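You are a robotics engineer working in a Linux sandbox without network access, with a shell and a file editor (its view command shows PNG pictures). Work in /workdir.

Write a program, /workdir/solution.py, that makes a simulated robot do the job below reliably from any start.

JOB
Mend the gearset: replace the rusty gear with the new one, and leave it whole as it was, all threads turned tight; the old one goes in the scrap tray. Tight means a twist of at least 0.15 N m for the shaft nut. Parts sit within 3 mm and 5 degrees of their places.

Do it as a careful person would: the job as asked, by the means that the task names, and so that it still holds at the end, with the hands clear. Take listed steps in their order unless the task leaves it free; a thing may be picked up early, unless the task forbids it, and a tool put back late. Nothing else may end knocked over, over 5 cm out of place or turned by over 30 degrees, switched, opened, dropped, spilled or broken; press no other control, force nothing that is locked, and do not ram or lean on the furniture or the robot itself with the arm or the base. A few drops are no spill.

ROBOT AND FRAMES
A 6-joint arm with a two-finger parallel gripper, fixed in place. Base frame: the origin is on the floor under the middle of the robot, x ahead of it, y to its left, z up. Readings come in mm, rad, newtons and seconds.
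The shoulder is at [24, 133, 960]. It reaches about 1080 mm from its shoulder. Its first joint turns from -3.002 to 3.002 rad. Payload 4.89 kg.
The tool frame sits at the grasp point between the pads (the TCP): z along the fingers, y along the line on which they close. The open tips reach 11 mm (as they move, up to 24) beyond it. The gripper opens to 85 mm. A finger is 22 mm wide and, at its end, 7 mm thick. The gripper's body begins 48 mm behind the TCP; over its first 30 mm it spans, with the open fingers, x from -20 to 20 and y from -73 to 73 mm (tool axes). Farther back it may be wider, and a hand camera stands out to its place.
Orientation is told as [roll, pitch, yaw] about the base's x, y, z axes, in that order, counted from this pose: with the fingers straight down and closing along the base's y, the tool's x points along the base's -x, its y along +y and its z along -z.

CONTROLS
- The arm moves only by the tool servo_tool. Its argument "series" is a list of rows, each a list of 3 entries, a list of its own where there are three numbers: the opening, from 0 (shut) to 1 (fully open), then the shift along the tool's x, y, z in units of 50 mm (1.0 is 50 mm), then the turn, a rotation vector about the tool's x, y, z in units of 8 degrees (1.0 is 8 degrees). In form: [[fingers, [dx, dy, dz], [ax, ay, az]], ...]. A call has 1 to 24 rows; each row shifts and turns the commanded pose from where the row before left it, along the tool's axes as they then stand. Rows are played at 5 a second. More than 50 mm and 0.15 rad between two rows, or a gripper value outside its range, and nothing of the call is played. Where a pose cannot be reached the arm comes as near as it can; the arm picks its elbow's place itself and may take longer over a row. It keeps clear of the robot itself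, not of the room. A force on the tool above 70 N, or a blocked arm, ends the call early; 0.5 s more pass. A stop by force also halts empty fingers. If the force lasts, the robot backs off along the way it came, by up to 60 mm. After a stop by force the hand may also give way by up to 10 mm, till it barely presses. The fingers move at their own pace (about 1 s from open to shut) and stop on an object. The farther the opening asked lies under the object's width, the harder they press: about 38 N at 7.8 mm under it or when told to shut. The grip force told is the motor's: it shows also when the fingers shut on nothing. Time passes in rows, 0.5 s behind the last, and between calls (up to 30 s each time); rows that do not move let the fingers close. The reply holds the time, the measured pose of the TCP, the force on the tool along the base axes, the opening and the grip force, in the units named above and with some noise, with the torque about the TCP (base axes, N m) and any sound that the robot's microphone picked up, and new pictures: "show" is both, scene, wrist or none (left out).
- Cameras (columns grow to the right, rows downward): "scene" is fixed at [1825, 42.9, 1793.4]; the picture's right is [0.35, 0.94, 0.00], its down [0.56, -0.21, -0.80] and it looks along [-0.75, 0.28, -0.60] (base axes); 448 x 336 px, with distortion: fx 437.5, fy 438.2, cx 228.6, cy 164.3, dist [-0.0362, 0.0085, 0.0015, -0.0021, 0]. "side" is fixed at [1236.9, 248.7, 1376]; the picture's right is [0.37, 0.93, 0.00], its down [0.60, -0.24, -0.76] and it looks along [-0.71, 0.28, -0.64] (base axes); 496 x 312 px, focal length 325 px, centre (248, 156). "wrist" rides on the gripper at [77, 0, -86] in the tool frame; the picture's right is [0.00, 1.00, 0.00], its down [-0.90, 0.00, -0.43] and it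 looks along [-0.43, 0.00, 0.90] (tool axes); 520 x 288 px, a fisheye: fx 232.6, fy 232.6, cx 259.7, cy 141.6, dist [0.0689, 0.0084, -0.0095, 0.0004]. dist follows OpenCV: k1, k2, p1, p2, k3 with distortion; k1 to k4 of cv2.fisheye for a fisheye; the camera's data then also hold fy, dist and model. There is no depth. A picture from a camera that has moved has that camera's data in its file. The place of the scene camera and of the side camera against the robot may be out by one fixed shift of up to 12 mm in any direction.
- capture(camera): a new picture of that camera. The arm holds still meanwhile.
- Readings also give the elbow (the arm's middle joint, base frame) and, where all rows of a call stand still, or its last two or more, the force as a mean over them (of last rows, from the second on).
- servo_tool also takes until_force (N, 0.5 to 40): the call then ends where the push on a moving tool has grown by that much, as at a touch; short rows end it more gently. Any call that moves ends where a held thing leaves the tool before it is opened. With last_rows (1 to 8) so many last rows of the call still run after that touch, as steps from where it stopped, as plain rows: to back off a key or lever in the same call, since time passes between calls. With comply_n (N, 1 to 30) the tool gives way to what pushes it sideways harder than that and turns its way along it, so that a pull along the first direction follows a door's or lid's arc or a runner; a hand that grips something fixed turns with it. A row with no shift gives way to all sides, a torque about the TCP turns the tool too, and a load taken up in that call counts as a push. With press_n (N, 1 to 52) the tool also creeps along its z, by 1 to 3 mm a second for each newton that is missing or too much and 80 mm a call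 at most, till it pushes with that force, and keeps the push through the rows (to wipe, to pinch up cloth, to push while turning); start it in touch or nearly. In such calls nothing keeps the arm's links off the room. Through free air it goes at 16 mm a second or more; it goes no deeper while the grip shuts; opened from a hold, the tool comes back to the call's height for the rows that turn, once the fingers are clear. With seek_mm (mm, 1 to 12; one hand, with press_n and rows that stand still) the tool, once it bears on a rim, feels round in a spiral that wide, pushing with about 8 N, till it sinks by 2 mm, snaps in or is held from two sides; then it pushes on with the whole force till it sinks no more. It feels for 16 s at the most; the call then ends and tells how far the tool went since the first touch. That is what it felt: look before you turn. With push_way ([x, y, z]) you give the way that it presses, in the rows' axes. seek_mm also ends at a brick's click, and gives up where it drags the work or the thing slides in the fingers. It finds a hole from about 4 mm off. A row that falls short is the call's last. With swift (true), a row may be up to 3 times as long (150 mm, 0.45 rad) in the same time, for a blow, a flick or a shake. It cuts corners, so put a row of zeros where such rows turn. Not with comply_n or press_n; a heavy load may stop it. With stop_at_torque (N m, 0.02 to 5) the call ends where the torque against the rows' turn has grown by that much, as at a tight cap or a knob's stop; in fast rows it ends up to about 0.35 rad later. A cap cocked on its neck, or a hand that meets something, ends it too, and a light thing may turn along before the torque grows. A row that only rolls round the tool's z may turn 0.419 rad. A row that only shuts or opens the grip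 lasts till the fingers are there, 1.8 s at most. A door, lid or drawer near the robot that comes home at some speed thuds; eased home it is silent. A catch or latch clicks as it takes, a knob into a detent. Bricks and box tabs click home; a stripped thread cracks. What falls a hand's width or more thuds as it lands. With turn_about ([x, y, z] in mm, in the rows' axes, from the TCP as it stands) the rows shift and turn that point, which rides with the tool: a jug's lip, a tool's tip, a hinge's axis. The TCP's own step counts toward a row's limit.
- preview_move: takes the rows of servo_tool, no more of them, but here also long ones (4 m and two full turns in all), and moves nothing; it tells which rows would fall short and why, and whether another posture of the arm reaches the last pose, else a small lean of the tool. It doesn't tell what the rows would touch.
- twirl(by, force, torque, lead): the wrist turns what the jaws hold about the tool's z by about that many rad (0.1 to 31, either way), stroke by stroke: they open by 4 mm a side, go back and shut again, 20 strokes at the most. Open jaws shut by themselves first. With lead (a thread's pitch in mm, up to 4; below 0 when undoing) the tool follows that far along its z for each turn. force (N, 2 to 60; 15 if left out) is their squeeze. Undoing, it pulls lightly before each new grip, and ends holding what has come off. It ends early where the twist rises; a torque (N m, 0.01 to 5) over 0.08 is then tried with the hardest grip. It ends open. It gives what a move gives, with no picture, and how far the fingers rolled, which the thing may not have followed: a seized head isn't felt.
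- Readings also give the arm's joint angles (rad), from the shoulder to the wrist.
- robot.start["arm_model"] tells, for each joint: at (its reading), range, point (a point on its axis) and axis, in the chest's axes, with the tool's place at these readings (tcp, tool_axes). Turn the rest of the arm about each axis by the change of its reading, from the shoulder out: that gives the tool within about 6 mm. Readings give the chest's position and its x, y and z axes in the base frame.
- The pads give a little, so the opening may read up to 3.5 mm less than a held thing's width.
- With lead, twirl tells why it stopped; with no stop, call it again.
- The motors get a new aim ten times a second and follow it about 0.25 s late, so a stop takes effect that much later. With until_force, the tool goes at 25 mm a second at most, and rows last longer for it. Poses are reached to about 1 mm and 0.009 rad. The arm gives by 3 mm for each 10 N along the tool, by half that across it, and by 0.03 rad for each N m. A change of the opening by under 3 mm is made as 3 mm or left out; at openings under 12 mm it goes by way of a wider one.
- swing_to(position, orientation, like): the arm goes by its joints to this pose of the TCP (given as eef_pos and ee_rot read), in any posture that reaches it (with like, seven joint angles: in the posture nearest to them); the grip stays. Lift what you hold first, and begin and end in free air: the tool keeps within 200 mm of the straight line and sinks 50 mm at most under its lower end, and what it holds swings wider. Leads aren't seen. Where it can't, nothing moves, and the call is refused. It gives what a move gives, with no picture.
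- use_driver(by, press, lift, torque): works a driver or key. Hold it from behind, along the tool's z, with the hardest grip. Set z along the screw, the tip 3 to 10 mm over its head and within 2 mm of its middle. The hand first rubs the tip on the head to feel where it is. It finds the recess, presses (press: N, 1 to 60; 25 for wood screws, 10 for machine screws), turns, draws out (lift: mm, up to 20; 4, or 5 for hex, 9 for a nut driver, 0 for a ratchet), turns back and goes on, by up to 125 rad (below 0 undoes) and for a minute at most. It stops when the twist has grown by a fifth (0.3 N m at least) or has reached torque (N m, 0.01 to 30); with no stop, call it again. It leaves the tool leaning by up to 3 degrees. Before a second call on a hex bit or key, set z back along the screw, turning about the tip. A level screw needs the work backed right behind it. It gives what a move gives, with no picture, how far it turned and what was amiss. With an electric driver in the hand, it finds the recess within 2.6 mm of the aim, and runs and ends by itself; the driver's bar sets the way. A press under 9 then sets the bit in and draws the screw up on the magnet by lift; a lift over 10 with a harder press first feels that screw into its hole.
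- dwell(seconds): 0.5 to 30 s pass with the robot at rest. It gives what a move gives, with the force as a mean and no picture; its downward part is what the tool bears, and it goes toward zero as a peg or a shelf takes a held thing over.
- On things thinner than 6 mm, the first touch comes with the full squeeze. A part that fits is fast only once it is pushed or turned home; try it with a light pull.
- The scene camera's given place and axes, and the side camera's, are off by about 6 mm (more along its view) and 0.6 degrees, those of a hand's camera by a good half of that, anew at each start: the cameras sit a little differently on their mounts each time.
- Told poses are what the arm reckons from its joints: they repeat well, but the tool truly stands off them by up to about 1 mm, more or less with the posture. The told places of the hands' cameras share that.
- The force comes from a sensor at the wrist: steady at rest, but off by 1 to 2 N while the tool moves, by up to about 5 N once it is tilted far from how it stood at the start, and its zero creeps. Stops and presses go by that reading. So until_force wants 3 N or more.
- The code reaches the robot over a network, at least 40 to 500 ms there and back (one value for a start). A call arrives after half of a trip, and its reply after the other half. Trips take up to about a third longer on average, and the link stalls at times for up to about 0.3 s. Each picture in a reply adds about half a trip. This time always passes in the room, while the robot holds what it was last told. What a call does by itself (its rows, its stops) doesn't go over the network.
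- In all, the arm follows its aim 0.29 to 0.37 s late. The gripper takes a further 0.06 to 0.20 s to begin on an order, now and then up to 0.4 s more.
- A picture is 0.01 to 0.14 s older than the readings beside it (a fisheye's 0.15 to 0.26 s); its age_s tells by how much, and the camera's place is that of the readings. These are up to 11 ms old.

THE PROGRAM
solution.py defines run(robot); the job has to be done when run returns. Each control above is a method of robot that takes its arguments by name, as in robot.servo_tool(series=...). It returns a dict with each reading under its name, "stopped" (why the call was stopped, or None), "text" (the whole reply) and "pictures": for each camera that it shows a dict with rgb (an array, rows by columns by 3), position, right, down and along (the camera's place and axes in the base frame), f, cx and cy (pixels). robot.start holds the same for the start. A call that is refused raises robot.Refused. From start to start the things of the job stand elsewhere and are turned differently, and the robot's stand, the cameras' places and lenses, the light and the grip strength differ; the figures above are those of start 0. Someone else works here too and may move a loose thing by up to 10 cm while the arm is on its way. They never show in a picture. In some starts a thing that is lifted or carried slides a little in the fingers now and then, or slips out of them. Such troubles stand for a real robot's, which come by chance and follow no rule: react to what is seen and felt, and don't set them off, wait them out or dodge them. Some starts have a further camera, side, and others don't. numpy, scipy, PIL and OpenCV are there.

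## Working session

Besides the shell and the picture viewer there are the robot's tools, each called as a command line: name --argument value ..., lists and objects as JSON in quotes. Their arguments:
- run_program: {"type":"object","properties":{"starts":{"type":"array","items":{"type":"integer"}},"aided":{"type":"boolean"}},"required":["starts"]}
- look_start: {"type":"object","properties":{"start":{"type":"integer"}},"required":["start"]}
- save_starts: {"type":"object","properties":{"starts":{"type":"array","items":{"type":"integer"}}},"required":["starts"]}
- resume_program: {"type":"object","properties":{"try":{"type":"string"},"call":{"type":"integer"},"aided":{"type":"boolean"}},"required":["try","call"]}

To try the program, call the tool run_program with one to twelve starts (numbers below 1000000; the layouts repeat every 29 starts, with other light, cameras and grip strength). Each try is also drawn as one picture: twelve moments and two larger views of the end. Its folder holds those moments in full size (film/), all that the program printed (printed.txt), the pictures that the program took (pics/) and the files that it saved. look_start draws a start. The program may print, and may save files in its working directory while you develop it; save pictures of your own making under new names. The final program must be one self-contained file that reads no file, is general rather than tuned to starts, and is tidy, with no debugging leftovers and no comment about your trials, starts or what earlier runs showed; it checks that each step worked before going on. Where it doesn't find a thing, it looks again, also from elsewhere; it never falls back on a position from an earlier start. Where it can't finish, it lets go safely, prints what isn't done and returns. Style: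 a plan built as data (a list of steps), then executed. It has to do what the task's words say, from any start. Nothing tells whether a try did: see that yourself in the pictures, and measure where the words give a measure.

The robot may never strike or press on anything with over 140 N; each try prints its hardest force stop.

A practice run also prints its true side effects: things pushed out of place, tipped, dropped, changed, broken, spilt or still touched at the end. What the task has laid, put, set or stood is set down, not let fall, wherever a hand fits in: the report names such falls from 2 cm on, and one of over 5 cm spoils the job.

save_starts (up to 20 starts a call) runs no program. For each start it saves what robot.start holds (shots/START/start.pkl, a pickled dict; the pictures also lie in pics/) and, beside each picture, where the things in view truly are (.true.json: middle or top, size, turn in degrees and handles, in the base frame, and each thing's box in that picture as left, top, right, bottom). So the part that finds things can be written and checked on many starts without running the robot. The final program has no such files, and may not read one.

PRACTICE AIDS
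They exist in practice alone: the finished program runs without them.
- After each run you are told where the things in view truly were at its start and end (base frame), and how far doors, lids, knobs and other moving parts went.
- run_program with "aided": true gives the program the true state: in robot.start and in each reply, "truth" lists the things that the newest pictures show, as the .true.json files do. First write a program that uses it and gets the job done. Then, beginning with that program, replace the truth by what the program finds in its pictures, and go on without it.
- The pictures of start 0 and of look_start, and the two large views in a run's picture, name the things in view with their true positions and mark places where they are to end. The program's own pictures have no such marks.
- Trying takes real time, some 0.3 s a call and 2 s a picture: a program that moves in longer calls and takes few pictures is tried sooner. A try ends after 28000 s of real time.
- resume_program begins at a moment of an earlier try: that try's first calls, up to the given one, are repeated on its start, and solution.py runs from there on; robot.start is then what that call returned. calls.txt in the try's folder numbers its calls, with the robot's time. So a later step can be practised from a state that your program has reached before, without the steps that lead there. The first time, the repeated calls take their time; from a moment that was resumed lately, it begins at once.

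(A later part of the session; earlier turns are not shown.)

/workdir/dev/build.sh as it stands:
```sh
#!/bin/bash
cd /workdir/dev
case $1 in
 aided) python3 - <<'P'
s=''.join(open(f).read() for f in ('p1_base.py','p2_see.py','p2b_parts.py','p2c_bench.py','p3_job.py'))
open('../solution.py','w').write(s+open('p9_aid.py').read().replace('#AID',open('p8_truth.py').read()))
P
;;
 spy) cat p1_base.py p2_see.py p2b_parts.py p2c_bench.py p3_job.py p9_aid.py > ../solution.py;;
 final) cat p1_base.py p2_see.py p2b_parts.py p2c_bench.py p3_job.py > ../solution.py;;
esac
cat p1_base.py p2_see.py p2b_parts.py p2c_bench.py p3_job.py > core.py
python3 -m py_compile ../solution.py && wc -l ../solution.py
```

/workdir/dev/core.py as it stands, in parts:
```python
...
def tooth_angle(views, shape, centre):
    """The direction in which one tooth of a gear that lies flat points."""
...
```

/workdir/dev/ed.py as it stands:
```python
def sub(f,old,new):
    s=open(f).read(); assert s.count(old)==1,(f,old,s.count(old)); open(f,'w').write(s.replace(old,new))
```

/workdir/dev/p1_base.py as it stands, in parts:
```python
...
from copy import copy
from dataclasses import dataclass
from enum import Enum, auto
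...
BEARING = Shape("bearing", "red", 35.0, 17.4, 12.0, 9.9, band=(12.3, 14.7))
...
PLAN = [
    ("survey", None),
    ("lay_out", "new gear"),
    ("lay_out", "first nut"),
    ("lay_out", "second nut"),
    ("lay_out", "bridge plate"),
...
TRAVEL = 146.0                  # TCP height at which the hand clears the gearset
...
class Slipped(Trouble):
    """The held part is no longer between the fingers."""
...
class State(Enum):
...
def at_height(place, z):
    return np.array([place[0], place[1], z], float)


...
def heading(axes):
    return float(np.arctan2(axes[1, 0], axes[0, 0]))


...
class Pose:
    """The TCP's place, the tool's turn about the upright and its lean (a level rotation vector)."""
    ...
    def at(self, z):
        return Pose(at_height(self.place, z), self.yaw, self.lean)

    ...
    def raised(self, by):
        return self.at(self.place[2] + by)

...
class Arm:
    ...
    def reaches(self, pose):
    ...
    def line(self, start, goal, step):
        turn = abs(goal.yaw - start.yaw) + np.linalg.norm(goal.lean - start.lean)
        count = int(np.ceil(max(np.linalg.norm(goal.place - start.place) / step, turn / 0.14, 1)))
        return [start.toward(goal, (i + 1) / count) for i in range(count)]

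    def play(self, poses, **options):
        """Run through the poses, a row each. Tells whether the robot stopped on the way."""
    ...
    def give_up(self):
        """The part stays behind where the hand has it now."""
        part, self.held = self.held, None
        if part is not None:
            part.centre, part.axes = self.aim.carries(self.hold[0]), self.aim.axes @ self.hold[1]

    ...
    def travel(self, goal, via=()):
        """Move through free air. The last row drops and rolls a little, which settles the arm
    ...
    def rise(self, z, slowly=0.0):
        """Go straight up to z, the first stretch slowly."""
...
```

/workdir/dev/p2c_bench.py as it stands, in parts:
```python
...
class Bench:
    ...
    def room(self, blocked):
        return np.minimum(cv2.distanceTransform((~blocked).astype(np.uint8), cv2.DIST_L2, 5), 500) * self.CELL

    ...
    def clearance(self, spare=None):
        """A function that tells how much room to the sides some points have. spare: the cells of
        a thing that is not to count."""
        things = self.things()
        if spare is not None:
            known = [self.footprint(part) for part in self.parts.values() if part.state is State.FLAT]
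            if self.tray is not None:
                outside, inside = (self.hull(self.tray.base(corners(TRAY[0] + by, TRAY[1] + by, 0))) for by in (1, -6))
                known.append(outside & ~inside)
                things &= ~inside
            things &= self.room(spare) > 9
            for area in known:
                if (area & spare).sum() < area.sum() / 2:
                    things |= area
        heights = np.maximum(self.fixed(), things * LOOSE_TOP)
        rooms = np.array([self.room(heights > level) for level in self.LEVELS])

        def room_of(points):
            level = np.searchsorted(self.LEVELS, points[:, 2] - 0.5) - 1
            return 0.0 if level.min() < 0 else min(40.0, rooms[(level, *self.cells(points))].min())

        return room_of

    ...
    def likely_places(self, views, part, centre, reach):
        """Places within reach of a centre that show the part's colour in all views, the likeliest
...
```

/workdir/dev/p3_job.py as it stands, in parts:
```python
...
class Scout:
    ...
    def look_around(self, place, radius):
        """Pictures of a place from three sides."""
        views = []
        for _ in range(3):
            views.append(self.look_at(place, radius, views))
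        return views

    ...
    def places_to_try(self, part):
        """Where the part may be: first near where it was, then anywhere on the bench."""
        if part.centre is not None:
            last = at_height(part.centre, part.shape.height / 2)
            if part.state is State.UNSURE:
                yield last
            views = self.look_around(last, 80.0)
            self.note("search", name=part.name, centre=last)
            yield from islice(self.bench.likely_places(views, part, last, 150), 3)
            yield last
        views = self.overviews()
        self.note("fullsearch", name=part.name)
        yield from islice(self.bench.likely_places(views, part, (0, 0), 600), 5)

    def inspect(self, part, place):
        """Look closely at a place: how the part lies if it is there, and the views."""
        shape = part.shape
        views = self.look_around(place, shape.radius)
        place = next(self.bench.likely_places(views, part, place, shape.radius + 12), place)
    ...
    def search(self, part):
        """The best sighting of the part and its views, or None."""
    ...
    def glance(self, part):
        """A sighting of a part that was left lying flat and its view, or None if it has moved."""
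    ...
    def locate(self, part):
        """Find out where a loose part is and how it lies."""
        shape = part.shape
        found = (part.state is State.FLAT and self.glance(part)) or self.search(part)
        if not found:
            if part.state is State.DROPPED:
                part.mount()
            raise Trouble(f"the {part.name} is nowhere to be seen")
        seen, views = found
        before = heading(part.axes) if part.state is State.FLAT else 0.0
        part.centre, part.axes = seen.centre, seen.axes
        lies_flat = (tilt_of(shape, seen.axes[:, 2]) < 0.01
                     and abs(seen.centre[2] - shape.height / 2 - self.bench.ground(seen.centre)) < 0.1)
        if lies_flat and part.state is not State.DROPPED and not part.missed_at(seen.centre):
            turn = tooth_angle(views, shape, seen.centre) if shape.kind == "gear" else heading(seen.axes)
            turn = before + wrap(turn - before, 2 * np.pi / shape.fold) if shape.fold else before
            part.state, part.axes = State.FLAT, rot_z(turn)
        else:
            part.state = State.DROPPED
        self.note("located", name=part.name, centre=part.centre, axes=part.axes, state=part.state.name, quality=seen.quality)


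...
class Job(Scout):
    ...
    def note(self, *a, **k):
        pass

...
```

View /workdir/runs/019_start108/film.png

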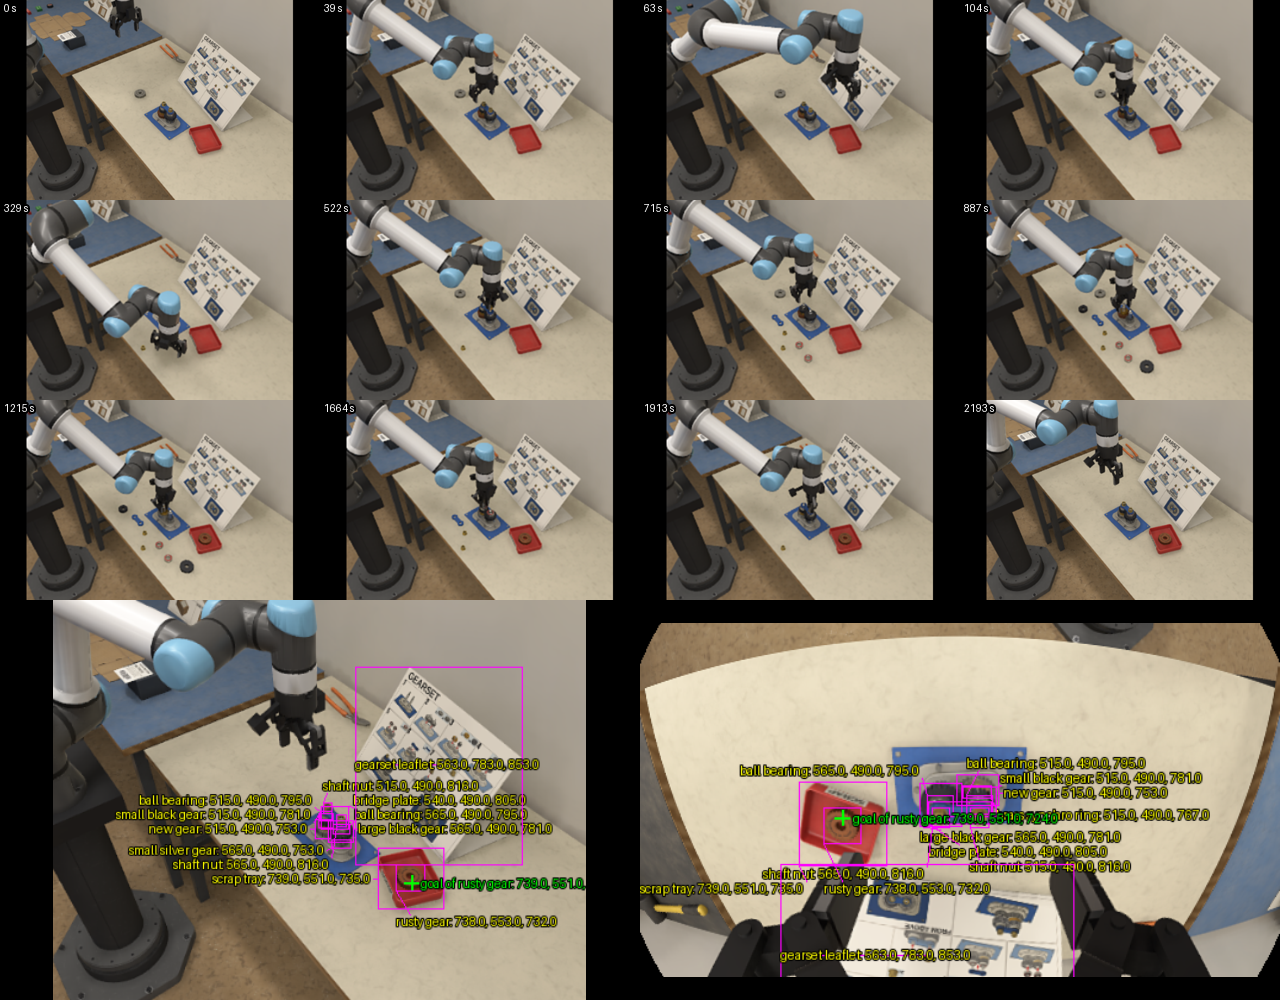

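run_program --starts '[106,111,110,112,113,114,115,116,117,118,119,120]' --aided true

```text
start 106: the program ran to its end; ended at 1714 s after 526 calls; force stops 0; side effects: none; picture: runs/020_start106/film.png
truly, at the start (base frame, mm): small silver gear middle [817.0, 88.0, 753.0], turned -45.0 degrees; new gear middle [649.0, 43.0, 728.0], turned -91.0 degrees; brass synchro ring middle [781.0, 124.0, 767.0], turned -45.0 degrees; large black gear middle [817.0, 88.0, 781.0], turned -45.0 degrees; small black gear middle [781.0, 124.0, 781.0], turned -45.0 degrees; ball bearing middle [781.0, 124.0, 795.0], turned -45.0 degrees; ball bearing middle [817.0, 88.0, 795.0], turned -45.0 degrees; bridge plate middle [799.0, 106.0, 805.0], turned -45.0 degrees; shaft nut middle [781.0, 124.0, 816.0], turned -45.0 degrees; shaft nut middle [817.0, 88.0, 816.0], turned -45.0 degrees; rusty gear middle [781.0, 124.0, 753.0], turned -45.0 degrees; scrap top [896.0, -70.0, 724.0], turned -6.0 degrees
truly, at the end (base frame, mm): small silver gear middle [817.0, 88.0, 753.0], turned -45.0 degrees; new gear middle [781.0, 123.0, 753.0], turned -57.0 degrees; brass synchro ring middle [782.0, 123.0, 767.0], turned -45.0 degrees; large black gear middle [817.0, 88.0, 781.0], turned -46.0 degrees; small black gear middle [782.0, 123.0, 781.0], turned -95.0 degrees; ball bearing middle [782.0, 124.0, 795.0], turned -90.0 degrees; ball bearing middle [817.0, 88.0, 795.0], turned -120.0 degrees; bridge plate middle [799.0, 107.0, 805.0], turned -45.0 degrees; shaft nut middle [781.0, 124.0, 816.0], turned 165.0 degrees; shaft nut middle [817.0, 88.0, 816.0], turned 96.0 degrees; rusty gear middle [897.0, -71.0, 732.0], turned 83.0 degrees; scrap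 top [896.0, -70.0, 724.0], turned -6.0 degrees; scrap tray middle [896.0, -70.0, 735.0], turned -6.0 degrees; gearset leaflet middle [996.0, 282.0, 853.0], turned -44.0 degrees
The gearset is mended.

start 111: the program ran to its end; ended at 1817 s after 612 calls; force stops 0; side effects: none; picture: runs/020_start111/film.png
truly, at the start (base frame, mm): small silver gear middle [817.0, 18.0, 753.0], turned -45.0 degrees; new gear middle [632.0, 65.0, 728.0], turned 51.0 degrees; brass synchro ring middle [781.0, 53.0, 767.0], turned -45.0 degrees; large black gear middle [817.0, 18.0, 781.0], turned -45.0 degrees; small black gear middle [781.0, 53.0, 781.0], turned -45.0 degrees; ball bearing middle [781.0, 53.0, 795.0], turned -45.0 degrees; ball bearing middle [817.0, 18.0, 795.0], turned -45.0 degrees; bridge plate middle [799.0, 35.0, 805.0], turned -45.0 degrees; shaft nut middle [781.0, 53.0, 816.0], turned -45.0 degrees; shaft nut middle [817.0, 18.0, 816.0], turned -45.0 degrees; rusty gear middle [781.0, 53.0, 753.0], turned -45.0 degrees; scrap top [1013.0, -96.0, 724.0], turned -55.0 degrees
truly, at the end (base frame, mm): small silver gear middle [817.0, 18.0, 753.0], turned -45.0 degrees; new gear middle [781.0, 53.0, 753.0], turned 55.0 degrees; brass synchro ring middle [782.0, 53.0, 767.0], turned 0.0 degrees; large black gear middle [817.0, 18.0, 781.0], turned -97.0 degrees; small black gear middle [782.0, 53.0, 781.0], turned -42.0 degrees; ball bearing middle [782.0, 53.0, 795.0], turned -23.0 degrees; ball bearing middle [817.0, 18.0, 795.0], turned -10.0 degrees; bridge plate middle [800.0, 34.0, 805.0], turned -45.0 degrees; shaft nut middle [781.0, 53.0, 816.0], turned 109.0 degrees; shaft nut middle [817.0, 18.0, 816.0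], turned 157.0 degrees; rusty gear middle [1020.0, -96.0, 732.0], turned 33.0 degrees; scrap top [1013.0, -96.0, 724.0], turned -55.0 degrees; scrap tray middle [1013.0, -96.0, 735.0], turned -55.0 degrees
Trouble: the rusty gear left the fingers.
Trouble: the second bearing left the fingers.
The gearset is mended.

start 110: the program ran to its end; ended at 1610 s after 530 calls; force stops 0; side effects: none; picture: runs/020_start110/film.png
truly, at the start (base frame, mm): small silver gear middle [415.0, 540.0, 753.0], turned 0.0 degrees; new gear middle [147.0, 524.0, 728.0], turned -53.0 degrees; brass synchro ring middle [365.0, 540.0, 767.0], turned 0.0 degrees; large black gear middle [415.0, 540.0, 781.0], turned 0.0 degrees; small black gear middle [365.0, 540.0, 781.0], turned 0.0 degrees; ball bearing middle [365.0, 540.0, 795.0], turned 0.0 degrees; ball bearing middle [415.0, 540.0, 795.0], turned 0.0 degrees; bridge plate middle [390.0, 540.0, 805.0], turned 0.0 degrees; shaft nut middle [365.0, 540.0, 816.0], turned 0.0 degrees; shaft nut middle [415.0, 540.0, 816.0], turned 0.0 degrees; rusty gear middle [365.0, 540.0, 753.0], turned 0.0 degrees; scrap top [624.0, 452.0, 724.0], turned -26.0 degrees
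truly, at the end (base frame, mm): small silver gear middle [415.0, 540.0, 753.0], turned 0.0 degrees; new gear middle [365.0, 540.0, 753.0], turned -50.0 degrees; brass synchro ring middle [365.0, 540.0, 767.0], turned -15.0 degrees; large black gear middle [415.0, 540.0, 781.0], turned -65.0 degrees; small black gear middle [365.0, 540.0, 781.0], turned -50.0 degrees; ball bearing middle [365.0, 540.0, 795.0], turned 45.0 degrees; ball bearing middle [415.0, 541.0, 795.0], turned 0.0 degrees; bridge plate middle [390.0, 541.0, 805.0], turned 0.0 degrees; shaft nut middle [365.0, 540.0, 816.0], turned -120.0 degrees; shaft nut middle [415.0, 540.0, 816.0], turned 154.0 degrees; rusty gear middle [627.0, 453.0, 732.0], turned 64.0 degrees; scrap top [624.0, 452.0, 724.0], turned -26.0 degrees; gearset leaflet middle [381.0, 732.0, 853.0], turned -2.0 degrees; scrap tray middle [624.0, 452.0, 735.0], turned -26.0 degrees
The gearset is mended.

start 112: the program ran to its end; ended at 1670 s after 535 calls; force stops 0; side effects: none; picture: runs/020_start112/film.png
truly, at the start (base frame, mm): small silver gear middle [565.0, 540.0, 753.0], turned 0.0 degrees; new gear middle [347.0, 560.0, 728.0], turned 105.0 degrees; brass synchro ring middle [515.0, 540.0, 767.0], turned 0.0 degrees; large black gear middle [565.0, 540.0, 781.0], turned 0.0 degrees; small black gear middle [515.0, 540.0, 781.0], turned 0.0 degrees; ball bearing middle [515.0, 540.0, 795.0], turned 0.0 degrees; ball bearing middle [565.0, 540.0, 795.0], turned 0.0 degrees; bridge plate middle [540.0, 540.0, 805.0], turned 0.0 degrees; shaft nut middle [515.0, 540.0, 816.0], turned 0.0 degrees; shaft nut middle [565.0, 540.0, 816.0], turned 0.0 degrees; rusty gear middle [515.0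, 540.0, 753.0], turned 0.0 degrees; scrap top [833.0, 468.0, 724.0], turned 15.0 degrees
truly, at the end (base frame, mm): small silver gear middle [565.0, 540.0, 753.0], turned 0.0 degrees; new gear middle [515.0, 540.0, 753.0], turned 100.0 degrees; large black gear middle [565.0, 540.0, 781.0], turned -52.0 degrees; small black gear middle [515.0, 540.0, 781.0], turned -12.0 degrees; ball bearing middle [515.0, 540.0, 795.0], turned 0.0 degrees; ball bearing middle [565.0, 540.0, 795.0], turned 4.0 degrees; bridge plate middle [540.0, 541.0, 805.0], turned 0.0 degrees; shaft nut middle [515.0, 540.0, 816.0], turned -125.0 degrees; shaft nut middle [565.0, 540.0, 816.0], turned -165.0 degrees; rusty gear middle [830.0, 468.0, 732.0], turned 104.0 degrees; scrap top [833.0, 468.0, 724.0], turned 15.0 degrees; scrap tray middle [833.0, 468.0, 735.0], turned 15.0 degrees
The gearset is mended.

start 113: the program ran to its end; ended at 2031 s after 590 calls; force stops 0; side effects: none; picture: runs/020_start113/film.png
truly, at the start (base frame, mm): small silver gear middle [490.0, -465.0, 753.0], turned -90.0 degrees; new gear middle [601.0, -172.0, 728.0], turned -73.0 degrees; brass synchro ring middle [490.0, -415.0, 767.0], turned -90.0 degrees; large black gear middle [490.0, -465.0, 781.0], turned -90.0 degrees; small black gear middle [490.0, -415.0, 781.0], turned -90.0 degrees; ball bearing middle [490.0, -415.0, 795.0], turned -90.0 degrees; ball bearing middle [490.0, -465.0, 795.0], turned -90.0 degrees; bridge plate middle [490.0, -440.0, 805.0], turned -90.0 degrees; shaft nut middle [490.0, -415.0, 816.0], turned -90.0 degrees; shaft nut middle [490.0, -465.0, 816.0], turned -90.0 degrees; rusty gear middle [490.0, -415.0, 753.0],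 turned -90.0 degrees; scrap top [460.0, -747.0, 724.0], turned -114.0 degrees
truly, at the end (base frame, mm): small silver gear middle [490.0, -465.0, 753.0], turned -90.0 degrees; new gear middle [490.0, -415.0, 753.0], turned -54.0 degrees; brass synchro ring middle [490.0, -415.0, 767.0], turned -75.0 degrees; large black gear middle [490.0, -465.0, 781.0], turned -51.0 degrees; small black gear middle [490.0, -415.0, 781.0], turned -86.0 degrees; ball bearing middle [490.0, -415.0, 795.0], turned -136.0 degrees; ball bearing middle [490.0, -465.0, 795.0], turned -90.0 degrees; bridge plate middle [491.0, -440.0, 805.0], turned -90.0 degrees; shaft nut middle [490.0, -415.0, 816.0], turned -171.0 degrees; shaft nut middle [490.0, -465.0, 816.0], turned 42.0 degrees; rusty gear middle [459.0, -750.0, 732.0], turned -22.0 degrees; scrap top [460.0, -747.0, 724.0], turned -114.0 degrees; gearset leaflet middle [688.0, -497.0, 853.0], turned -96.0 degrees; scrap tray middle [460.0, -747.0, 735.0], turned -114.0 degrees
Trouble: the large black gear left the fingers.
The gearset is mended.

start 114: the program ran to its end; ended at 1655 s after 523 calls; force stops 0; side effects: none; picture: runs/020_start114/film.png
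truly, at the start (base frame, mm): small silver gear middle [465.0, 640.0, 753.0], turned 0.0 degrees; new gear middle [259.0, 699.0, 728.0], turned 83.0 degrees; brass synchro ring middle [415.0, 640.0, 767.0], turned 0.0 degrees; large black gear middle [465.0, 640.0, 781.0], turned 0.0 degrees; small black gear middle [415.0, 640.0, 781.0], turned 0.0 degrees; ball bearing middle [415.0, 640.0, 795.0], turned 0.0 degrees; ball bearing middle [465.0, 640.0, 795.0], turned 0.0 degrees; bridge plate middle [440.0, 640.0, 805.0], turned 0.0 degrees; shaft nut middle [415.0, 640.0, 816.0], turned 0.0 degrees; shaft nut middle [465.0, 640.0, 816.0], turned 0.0 degrees; rusty gear middle [415.0, 640.0, 753.0], turned 0.0 degrees; scrap top [628.0, 652.0, 724.0], turned 17.0 degrees
truly, at the end (base frame, mm): small silver gear middle [465.0, 640.0, 753.0], turned 0.0 degrees; new gear middle [415.0, 640.0, 753.0], turned 99.0 degrees; brass synchro ring middle [415.0, 640.0, 767.0], turned -1.0 degrees; large black gear middle [465.0, 640.0, 781.0], turned -11.0 degrees; small black gear middle [415.0, 640.0, 781.0], turned 2.0 degrees; ball bearing middle [415.0, 640.0, 795.0], turned 45.0 degrees; ball bearing middle [465.0, 640.0, 795.0], turned -45.0 degrees; bridge plate middle [440.0, 640.0, 805.0], turned 0.0 degrees; shaft nut middle [415.0, 640.0, 816.0], turned -143.0 degrees; shaft nut middle [465.0, 640.0, 816.0], turned 172.0 degrees; rusty gear middle [629.0, 653.0, 732.0], turned 108.0 degrees; scrap top [628.0, 652.0, 724.0], turned 17.0 degrees; scrap tray middle [628.0, 652.0, 735.0], turned 17.0 degrees; gearset leaflet middle [540.0, 881.0, 853.0], turned -7.0 degrees
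The gearset is mended.

start 115: the program ran to its end; ended at 1886 s after 537 calls; force stops 0; side effects: none; picture: runs/020_start115/film.png
truly, at the start (base frame, mm): small silver gear middle [615.0, 590.0, 753.0], turned 0.0 degrees; new gear middle [593.0, 687.0, 728.0], turned 2.0 degrees; brass synchro ring middle [565.0, 590.0, 767.0], turned 0.0 degrees; large black gear middle [615.0, 590.0, 781.0], turned 0.0 degrees; small black gear middle [565.0, 590.0, 781.0], turned 0.0 degrees; ball bearing middle [565.0, 590.0, 795.0], turned 0.0 degrees; ball bearing middle [615.0, 590.0, 795.0], turned 0.0 degrees; bridge plate middle [590.0, 590.0, 805.0], turned 0.0 degrees; shaft nut middle [565.0, 590.0, 816.0], turned 0.0 degrees; shaft nut middle [615.0, 590.0, 816.0], turned 0.0 degrees; rusty gear middle [565.0, 590.0, 753.0], turned 0.0 degrees; scrap top [843.0, 503.0, 724.0], turned 7.0 degrees
truly, at the end (base frame, mm): small silver gear middle [615.0, 590.0, 753.0], turned 0.0 degrees; new gear middle [565.0, 590.0, 753.0], turned 12.0 degrees; brass synchro ring middle [565.0, 590.0, 767.0], turned 0.0 degrees; large black gear middle [615.0, 590.0, 781.0], turned -1.0 degrees; small black gear middle [565.0, 590.0, 781.0], turned -1.0 degrees; ball bearing middle [565.0, 590.0, 795.0], turned 44.0 degrees; ball bearing middle [615.0, 590.0, 795.0], turned 1.0 degrees; bridge plate middle [590.0, 590.0, 805.0], turned -1.0 degrees; shaft nut middle [565.0, 590.0, 816.0], turned -142.0 degrees; shaft nut middle [615.0, 590.0, 816.0], turned 175.0 degrees; rusty gear middle [844.0, 505.0, 732.0], turned 96.0 degrees; scrap top [843.0, 503.0, 724.0], turned 7.0 degrees; scrap tray middle [843.0, 503.0, 735.0], turned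 7.0 degrees
The gearset is mended.

start 116: the program ran to its end; ended at 1954 s after 526 calls; force stops 0; side effects: none; picture: runs/020_start116/film.png
truly, at the start (base frame, mm): small silver gear middle [565.0, 490.0, 753.0], turned 0.0 degrees; new gear middle [301.0, 440.0, 728.0], turned 82.0 degrees; brass synchro ring middle [515.0, 490.0, 767.0], turned 0.0 degrees; large black gear middle [565.0, 490.0, 781.0], turned 0.0 degrees; small black gear middle [515.0, 490.0, 781.0], turned 0.0 degrees; ball bearing middle [515.0, 490.0, 795.0], turned 0.0 degrees; ball bearing middle [565.0, 490.0, 795.0], turned 0.0 degrees; bridge plate middle [540.0, 490.0, 805.0], turned 0.0 degrees; shaft nut middle [515.0, 490.0, 816.0], turned 0.0 degrees; shaft nut middle [565.0, 490.0, 816.0], turned 0.0 degrees; rusty gear middle [515.0, 490.0, 753.0], turned 0.0 degrees; scrap top [833.0, 472.0, 724.0], turned -38.0 degrees
truly, at the end (base frame, mm): small silver gear middle [565.0, 490.0, 753.0], turned 0.0 degrees; new gear middle [515.0, 490.0, 753.0], turned 83.0 degrees; brass synchro ring middle [515.0, 490.0, 767.0], turned 15.0 degrees; large black gear middle [565.0, 490.0, 781.0], turned -65.0 degrees; small black gear middle [515.0, 490.0, 781.0], turned -33.0 degrees; ball bearing middle [515.0, 490.0, 795.0], turned -60.0 degrees; ball bearing middle [565.0, 490.0, 795.0], turned -30.0 degrees; bridge plate middle [540.0, 490.0, 805.0], turned -1.0 degrees; shaft nut middle [515.0, 490.0, 816.0], turned -141.0 degrees; shaft nut middle [565.0, 490.0, 816.0], turned -153.0 degrees; rusty gear middle [833.0, 470.0, 732.0], turned 52.0 degrees; scrap top [833.0, 472.0, 724.0], turned -38.0 degrees; scrap tray middle [833.0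, 472.0, 735.0], turned -38.0 degrees
The gearset is mended.

start 117: the program ran to its end; ended at 1642 s after 525 calls; force stops 0; side effects: none; picture: runs/020_start117/film.png
truly, at the start (base frame, mm): small silver gear middle [515.0, 440.0, 753.0], turned 0.0 degrees; new gear middle [165.0, 347.0, 728.0], turned -66.0 degrees; brass synchro ring middle [465.0, 440.0, 767.0], turned 0.0 degrees; large black gear middle [515.0, 440.0, 781.0], turned 0.0 degrees; small black gear middle [465.0, 440.0, 781.0], turned 0.0 degrees; ball bearing middle [465.0, 440.0, 795.0], turned 0.0 degrees; ball bearing middle [515.0, 440.0, 795.0], turned 0.0 degrees; bridge plate middle [490.0, 440.0, 805.0], turned 0.0 degrees; shaft nut middle [465.0, 440.0, 816.0], turned 0.0 degrees; shaft nut middle [515.0, 440.0, 816.0], turned 0.0 degrees; rusty gear middle [465.0, 440.0, 753.0], turned 0.0 degrees; scrap top [731.0, 449.0, 724.0], turned -8.0 degrees
truly, at the end (base frame, mm): small silver gear middle [515.0, 440.0, 753.0], turned 0.0 degrees; new gear middle [465.0, 440.0, 753.0], turned 0.0 degrees; brass synchro ring middle [465.0, 440.0, 767.0], turned 1.0 degrees; large black gear middle [515.0, 440.0, 781.0], turned -1.0 degrees; small black gear middle [465.0, 440.0, 781.0], turned -53.0 degrees; ball bearing middle [465.0, 440.0, 795.0], turned 0.0 degrees; ball bearing middle [515.0, 440.0, 795.0], turned -30.0 degrees; bridge plate middle [490.0, 441.0, 805.0], turned 0.0 degrees; shaft nut middle [465.0, 440.0, 816.0], turned -143.0 degrees; shaft nut middle [515.0, 440.0, 816.0], turned -154.0 degrees; rusty gear middle [732.0, 448.0, 732.0], turned 80.0 degrees; scrap top [731.0, 449.0, 724.0], turned -8.0 degrees; scrap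 tray middle [731.0, 449.0, 735.0], turned -8.0 degrees; gearset leaflet middle [537.0, 701.0, 853.0], turned 17.0 degrees
The gearset is mended.

start 118: the program ran to its end; ended at 1780 s after 556 calls; force stops 0; side effects: none; picture: runs/020_start118/film.png
truly, at the start (base frame, mm): small silver gear middle [711.0, 53.0, 753.0], turned -45.0 degrees; new gear middle [630.0, 264.0, 728.0], turned 122.0 degrees; brass synchro ring middle [675.0, 88.0, 767.0], turned -45.0 degrees; large black gear middle [711.0, 53.0, 781.0], turned -45.0 degrees; small black gear middle [675.0, 88.0, 781.0], turned -45.0 degrees; ball bearing middle [675.0, 88.0, 795.0], turned -45.0 degrees; ball bearing middle [711.0, 53.0, 795.0], turned -45.0 degrees; bridge plate middle [693.0, 71.0, 805.0], turned -45.0 degrees; shaft nut middle [675.0, 88.0, 816.0], turned -45.0 degrees; shaft nut middle [711.0, 53.0, 816.0], turned -45.0 degrees; rusty gear middle [675.0, 88.0, 753.0], turned -45.0 degrees; scrap top [852.0, -33.0, 724.0], turned -35.0 degrees; scrap tray middle [852.0, -33.0, 735.0], turned -35.0 degrees
truly, at the end (base frame, mm): small silver gear middle [711.0, 53.0, 753.0], turned -45.0 degrees; new gear middle [675.0, 88.0, 753.0], turned 165.0 degrees; large black gear middle [711.0, 53.0, 781.0], turned -98.0 degrees; small black gear middle [676.0, 88.0, 781.0], turned -36.0 degrees; ball bearing middle [676.0, 88.0, 795.0], turned -1.0 degrees; ball bearing middle [711.0, 53.0, 795.0], turned 0.0 degrees; bridge plate middle [694.0, 71.0, 805.0], turned -45.0 degrees; shaft nut middle [675.0, 88.0, 816.0], turned 167.0 degrees; shaft nut middle [711.0, 53.0, 816.0], turned 161.0 degrees; rusty gear middle [853.0, -36.0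, 732.0], turned 56.0 degrees; scrap top [852.0, -33.0, 724.0], turned -35.0 degrees; scrap tray middle [852.0, -33.0, 735.0], turned -35.0 degrees
Trouble: the fingers did not get hold of the small black gear.
The gearset is mended.

start 119: the program ran to its end; ended at 1655 s after 547 calls; force stops 0; side effects: none; picture: runs/020_start119/film.png
truly, at the start (base frame, mm): small silver gear middle [415.0, 540.0, 753.0], turned 0.0 degrees; new gear middle [261.0, 569.0, 728.0], turned 164.0 degrees; brass synchro ring middle [365.0, 540.0, 767.0], turned 0.0 degrees; large black gear middle [415.0, 540.0, 781.0], turned 0.0 degrees; small black gear middle [365.0, 540.0, 781.0], turned 0.0 degrees; ball bearing middle [365.0, 540.0, 795.0], turned 0.0 degrees; ball bearing middle [415.0, 540.0, 795.0], turned 0.0 degrees; bridge plate middle [390.0, 540.0, 805.0], turned 0.0 degrees; shaft nut middle [365.0, 540.0, 816.0], turned 0.0 degrees; shaft nut middle [415.0, 540.0, 816.0], turned 0.0 degrees; rusty gear middle [365.0, 540.0, 753.0], turned 0.0 degrees; scrap top [610.0, 552.0, 724.0], turned 13.0 degrees
truly, at the end (base frame, mm): small silver gear middle [415.0, 540.0, 753.0], turned 0.0 degrees; new gear middle [364.0, 540.0, 753.0], turned -158.0 degrees; brass synchro ring middle [365.0, 540.0, 767.0], turned 1.0 degrees; large black gear middle [415.0, 540.0, 781.0], turned -54.0 degrees; small black gear middle [365.0, 540.0, 781.0], turned -12.0 degrees; ball bearing middle [365.0, 540.0, 795.0], turned -6.0 degrees; ball bearing middle [415.0, 540.0, 795.0], turned 0.0 degrees; bridge plate middle [390.0, 540.0, 805.0], turned 0.0 degrees; shaft nut middle [365.0, 540.0, 816.0], turned -28.0 degrees; shaft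 nut middle [415.0, 540.0, 816.0], turned -153.0 degrees; rusty gear middle [613.0, 550.0, 732.0], turned 104.0 degrees; scrap top [610.0, 552.0, 724.0], turned 13.0 degrees; scrap tray middle [610.0, 552.0, 735.0], turned 13.0 degrees; gearset leaflet middle [377.0, 796.0, 853.0], turned -10.0 degrees
Trouble: the first nut left the fingers.
The gearset is mended.

start 120: the program ran to its end; ended at 1701 s after 580 calls; force stops 0; side effects: none; picture: runs/020_start120/film.png
truly, at the start (base frame, mm): small silver gear middle [740.0, -215.0, 753.0], turned -90.0 degrees; new gear middle [766.0, 82.0, 728.0], turned 139.0 degrees; brass synchro ring middle [740.0, -165.0, 767.0], turned -90.0 degrees; large black gear middle [740.0, -215.0, 781.0], turned -90.0 degrees; small black gear middle [740.0, -165.0, 781.0], turned -90.0 degrees; ball bearing middle [740.0, -165.0, 795.0], turned -90.0 degrees; ball bearing middle [740.0, -215.0, 795.0], turned -90.0 degrees; bridge plate middle [740.0, -190.0, 805.0], turned -90.0 degrees; shaft nut middle [740.0, -165.0, 816.0], turned -90.0 degrees; shaft nut middle [740.0, -215.0, 816.0], turned -90.0 degrees; rusty gear middle [740.0, -165.0, 753.0], turned -90.0 degrees; scrap top [649.0, -438.0, 724.0], turned -97.0 degrees; scrap tray middle [649.0, -438.0, 735.0], turned -97.0 degrees
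truly, at the end (base frame, mm): small silver gear middle [740.0, -215.0, 753.0], turned -90.0 degrees; new gear middle [740.0, -165.0, 753.0], turned 146.0 degrees; brass synchro ring middle [740.0, -165.0, 767.0], turned -90.0 degrees; large black gear middle [740.0, -215.0, 781.0], turned -155.0 degrees; small black gear middle [740.0, -165.0, 781.0], turned -91.0 degrees; ball bearing middle [740.0, -165.0, 795.0], turned -90.0 degrees; ball bearing middle [740.0, -215.0, 795.0], turned -135.0 degrees; bridge plate middle [741.0, -190.0, 805.0], turned -90.0 degrees; shaft nut middle [740.0, -165.0, 816.0], turned 64.0 degrees; shaft nut middle [740.0, -215.0, 816.0], turned 51.0 degrees; rusty gear middle [650.0, -441.0, 732.0], turned -6.0 degrees; scrap top [649.0, -438.0, 724.0], turned -97.0 degrees; scrap tray middle [649.0, -438.0, 735.0], turned -97.0 degrees
Trouble: the fingers did not get hold of the new gear.
The gearset is mended.
```

```bash
cd /workdir/dev && python3 - <<'E'
from ed import sub
sub('p2c_bench.py','things &= self.room(spare) > 9','things &= self.room(spare) > 15')
sub('p3_job.py','''        found = (part.state is State.FLAT and self.glance(part)) or self.search(part)
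''','''        unmoved = part.state is State.FLAT and self.glance(part)
        found = unmoved or self.search(part)
''')
sub('p3_job.py','''            turn = tooth_angle(views, shape, seen.centre) if shape.kind == "gear" else heading(seen.axes)
''','''            turn = heading(seen.axes)
            if shape.kind == "gear":
                turn = before if unmoved else tooth_angle(views, shape, seen.centre)
''')
sub('p3_job.py','''        yield from islice(self.bench.likely_places(views, part, (0, 0), 600), 5)
''','''        yield from islice(self.bench.likely_places(views, part, (0, 0), 600), 5)
        if part.shape.colour == "red" and self.bench.tray is not None:
            # Against the red tray only the part's steel stands out.
            middle, steel = self.bench.tray.origin, replace(part, shape=part.shape._replace(colour="steel"))
            yield from islice(self.bench.likely_places(self.look_around(middle, 60.0), steel, middle, 65), 3)
''')
sub('p1_base.py','from dataclasses import dataclass','from dataclasses import dataclass, replace')
E
cat > p8_truth.py <<'E'
DROPS = 5
_Job2 = Job
class Job(_Job2):
    rng = None
    drops = 0
    def follow(self, path):
        arm = self.arm
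        if self.rng is None:
            self.rng = np.random.default_rng(int(self.robot.start['pictures']['wrist']['rgb'].sum()))
            self.tray_drop = self.rng.random() < 0.3
        r = self.rng; part = arm.held
        p = 0.1 if part.state is State.UNSURE else {'nut': 0.4, 'bearing': 0.35, 'bridge': 0.3}.get(part.shape.kind, 0.22)
        if self.drops >= DROPS or r.random() > p: return _Job2.follow(self, path)
        self.drops += 1
        i = int(r.integers(0, len(path)))
        q = path[i].raised(r.uniform(0, 3)); j = min(i + 2, len(path) - 1)
        end = Pose(at_height(path[j].place, q.place[2]), q.yaw, q.lean)
        inside = Pose(at_height(self.bench.tray.origin + np.r_[r.uniform(-30, 30, 2), 0], 66), 0.0)
        if self.tray_drop and part.shape is BEARING and arm.reaches(inside.at(TRAVEL)):
            self.tray_drop = False
            arm.rise(TRAVEL); arm.travel(inside, [inside.at(TRAVEL)]); q = end = inside
            self.note('drop', name=part.name, at=q.place, tray=True)
            arm.give_up(); part.centre = part.centre + [25, -20, 0]
        else:
            arm.travel(q, path[1:i])
            self.note('drop', name=part.name, at=q.place)
            arm.give_up()
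        part.state = State.DROPPED
        arm.jaws = arm.opening + 8
        arm.play(arm.line(q, end, 8.0) + [end] * 2)
        raise Slipped(f'dropped {part.name}')
    def recover(self, part, trouble):
        if str(trouble).startswith('dropped'):
            import io, contextlib
            self.note('trouble', text=str(trouble), name=part.name)
            with contextlib.redirect_stdout(io.StringIO()): return _Job2.recover(self, part, trouble)
        return _Job2.recover(self, part, trouble)
    def let_go(self):
        _Job2.let_go(self); PLAN[:] = PLAN[:1]
E
./build.sh aided
```

```text
1845 ../solution.py
```

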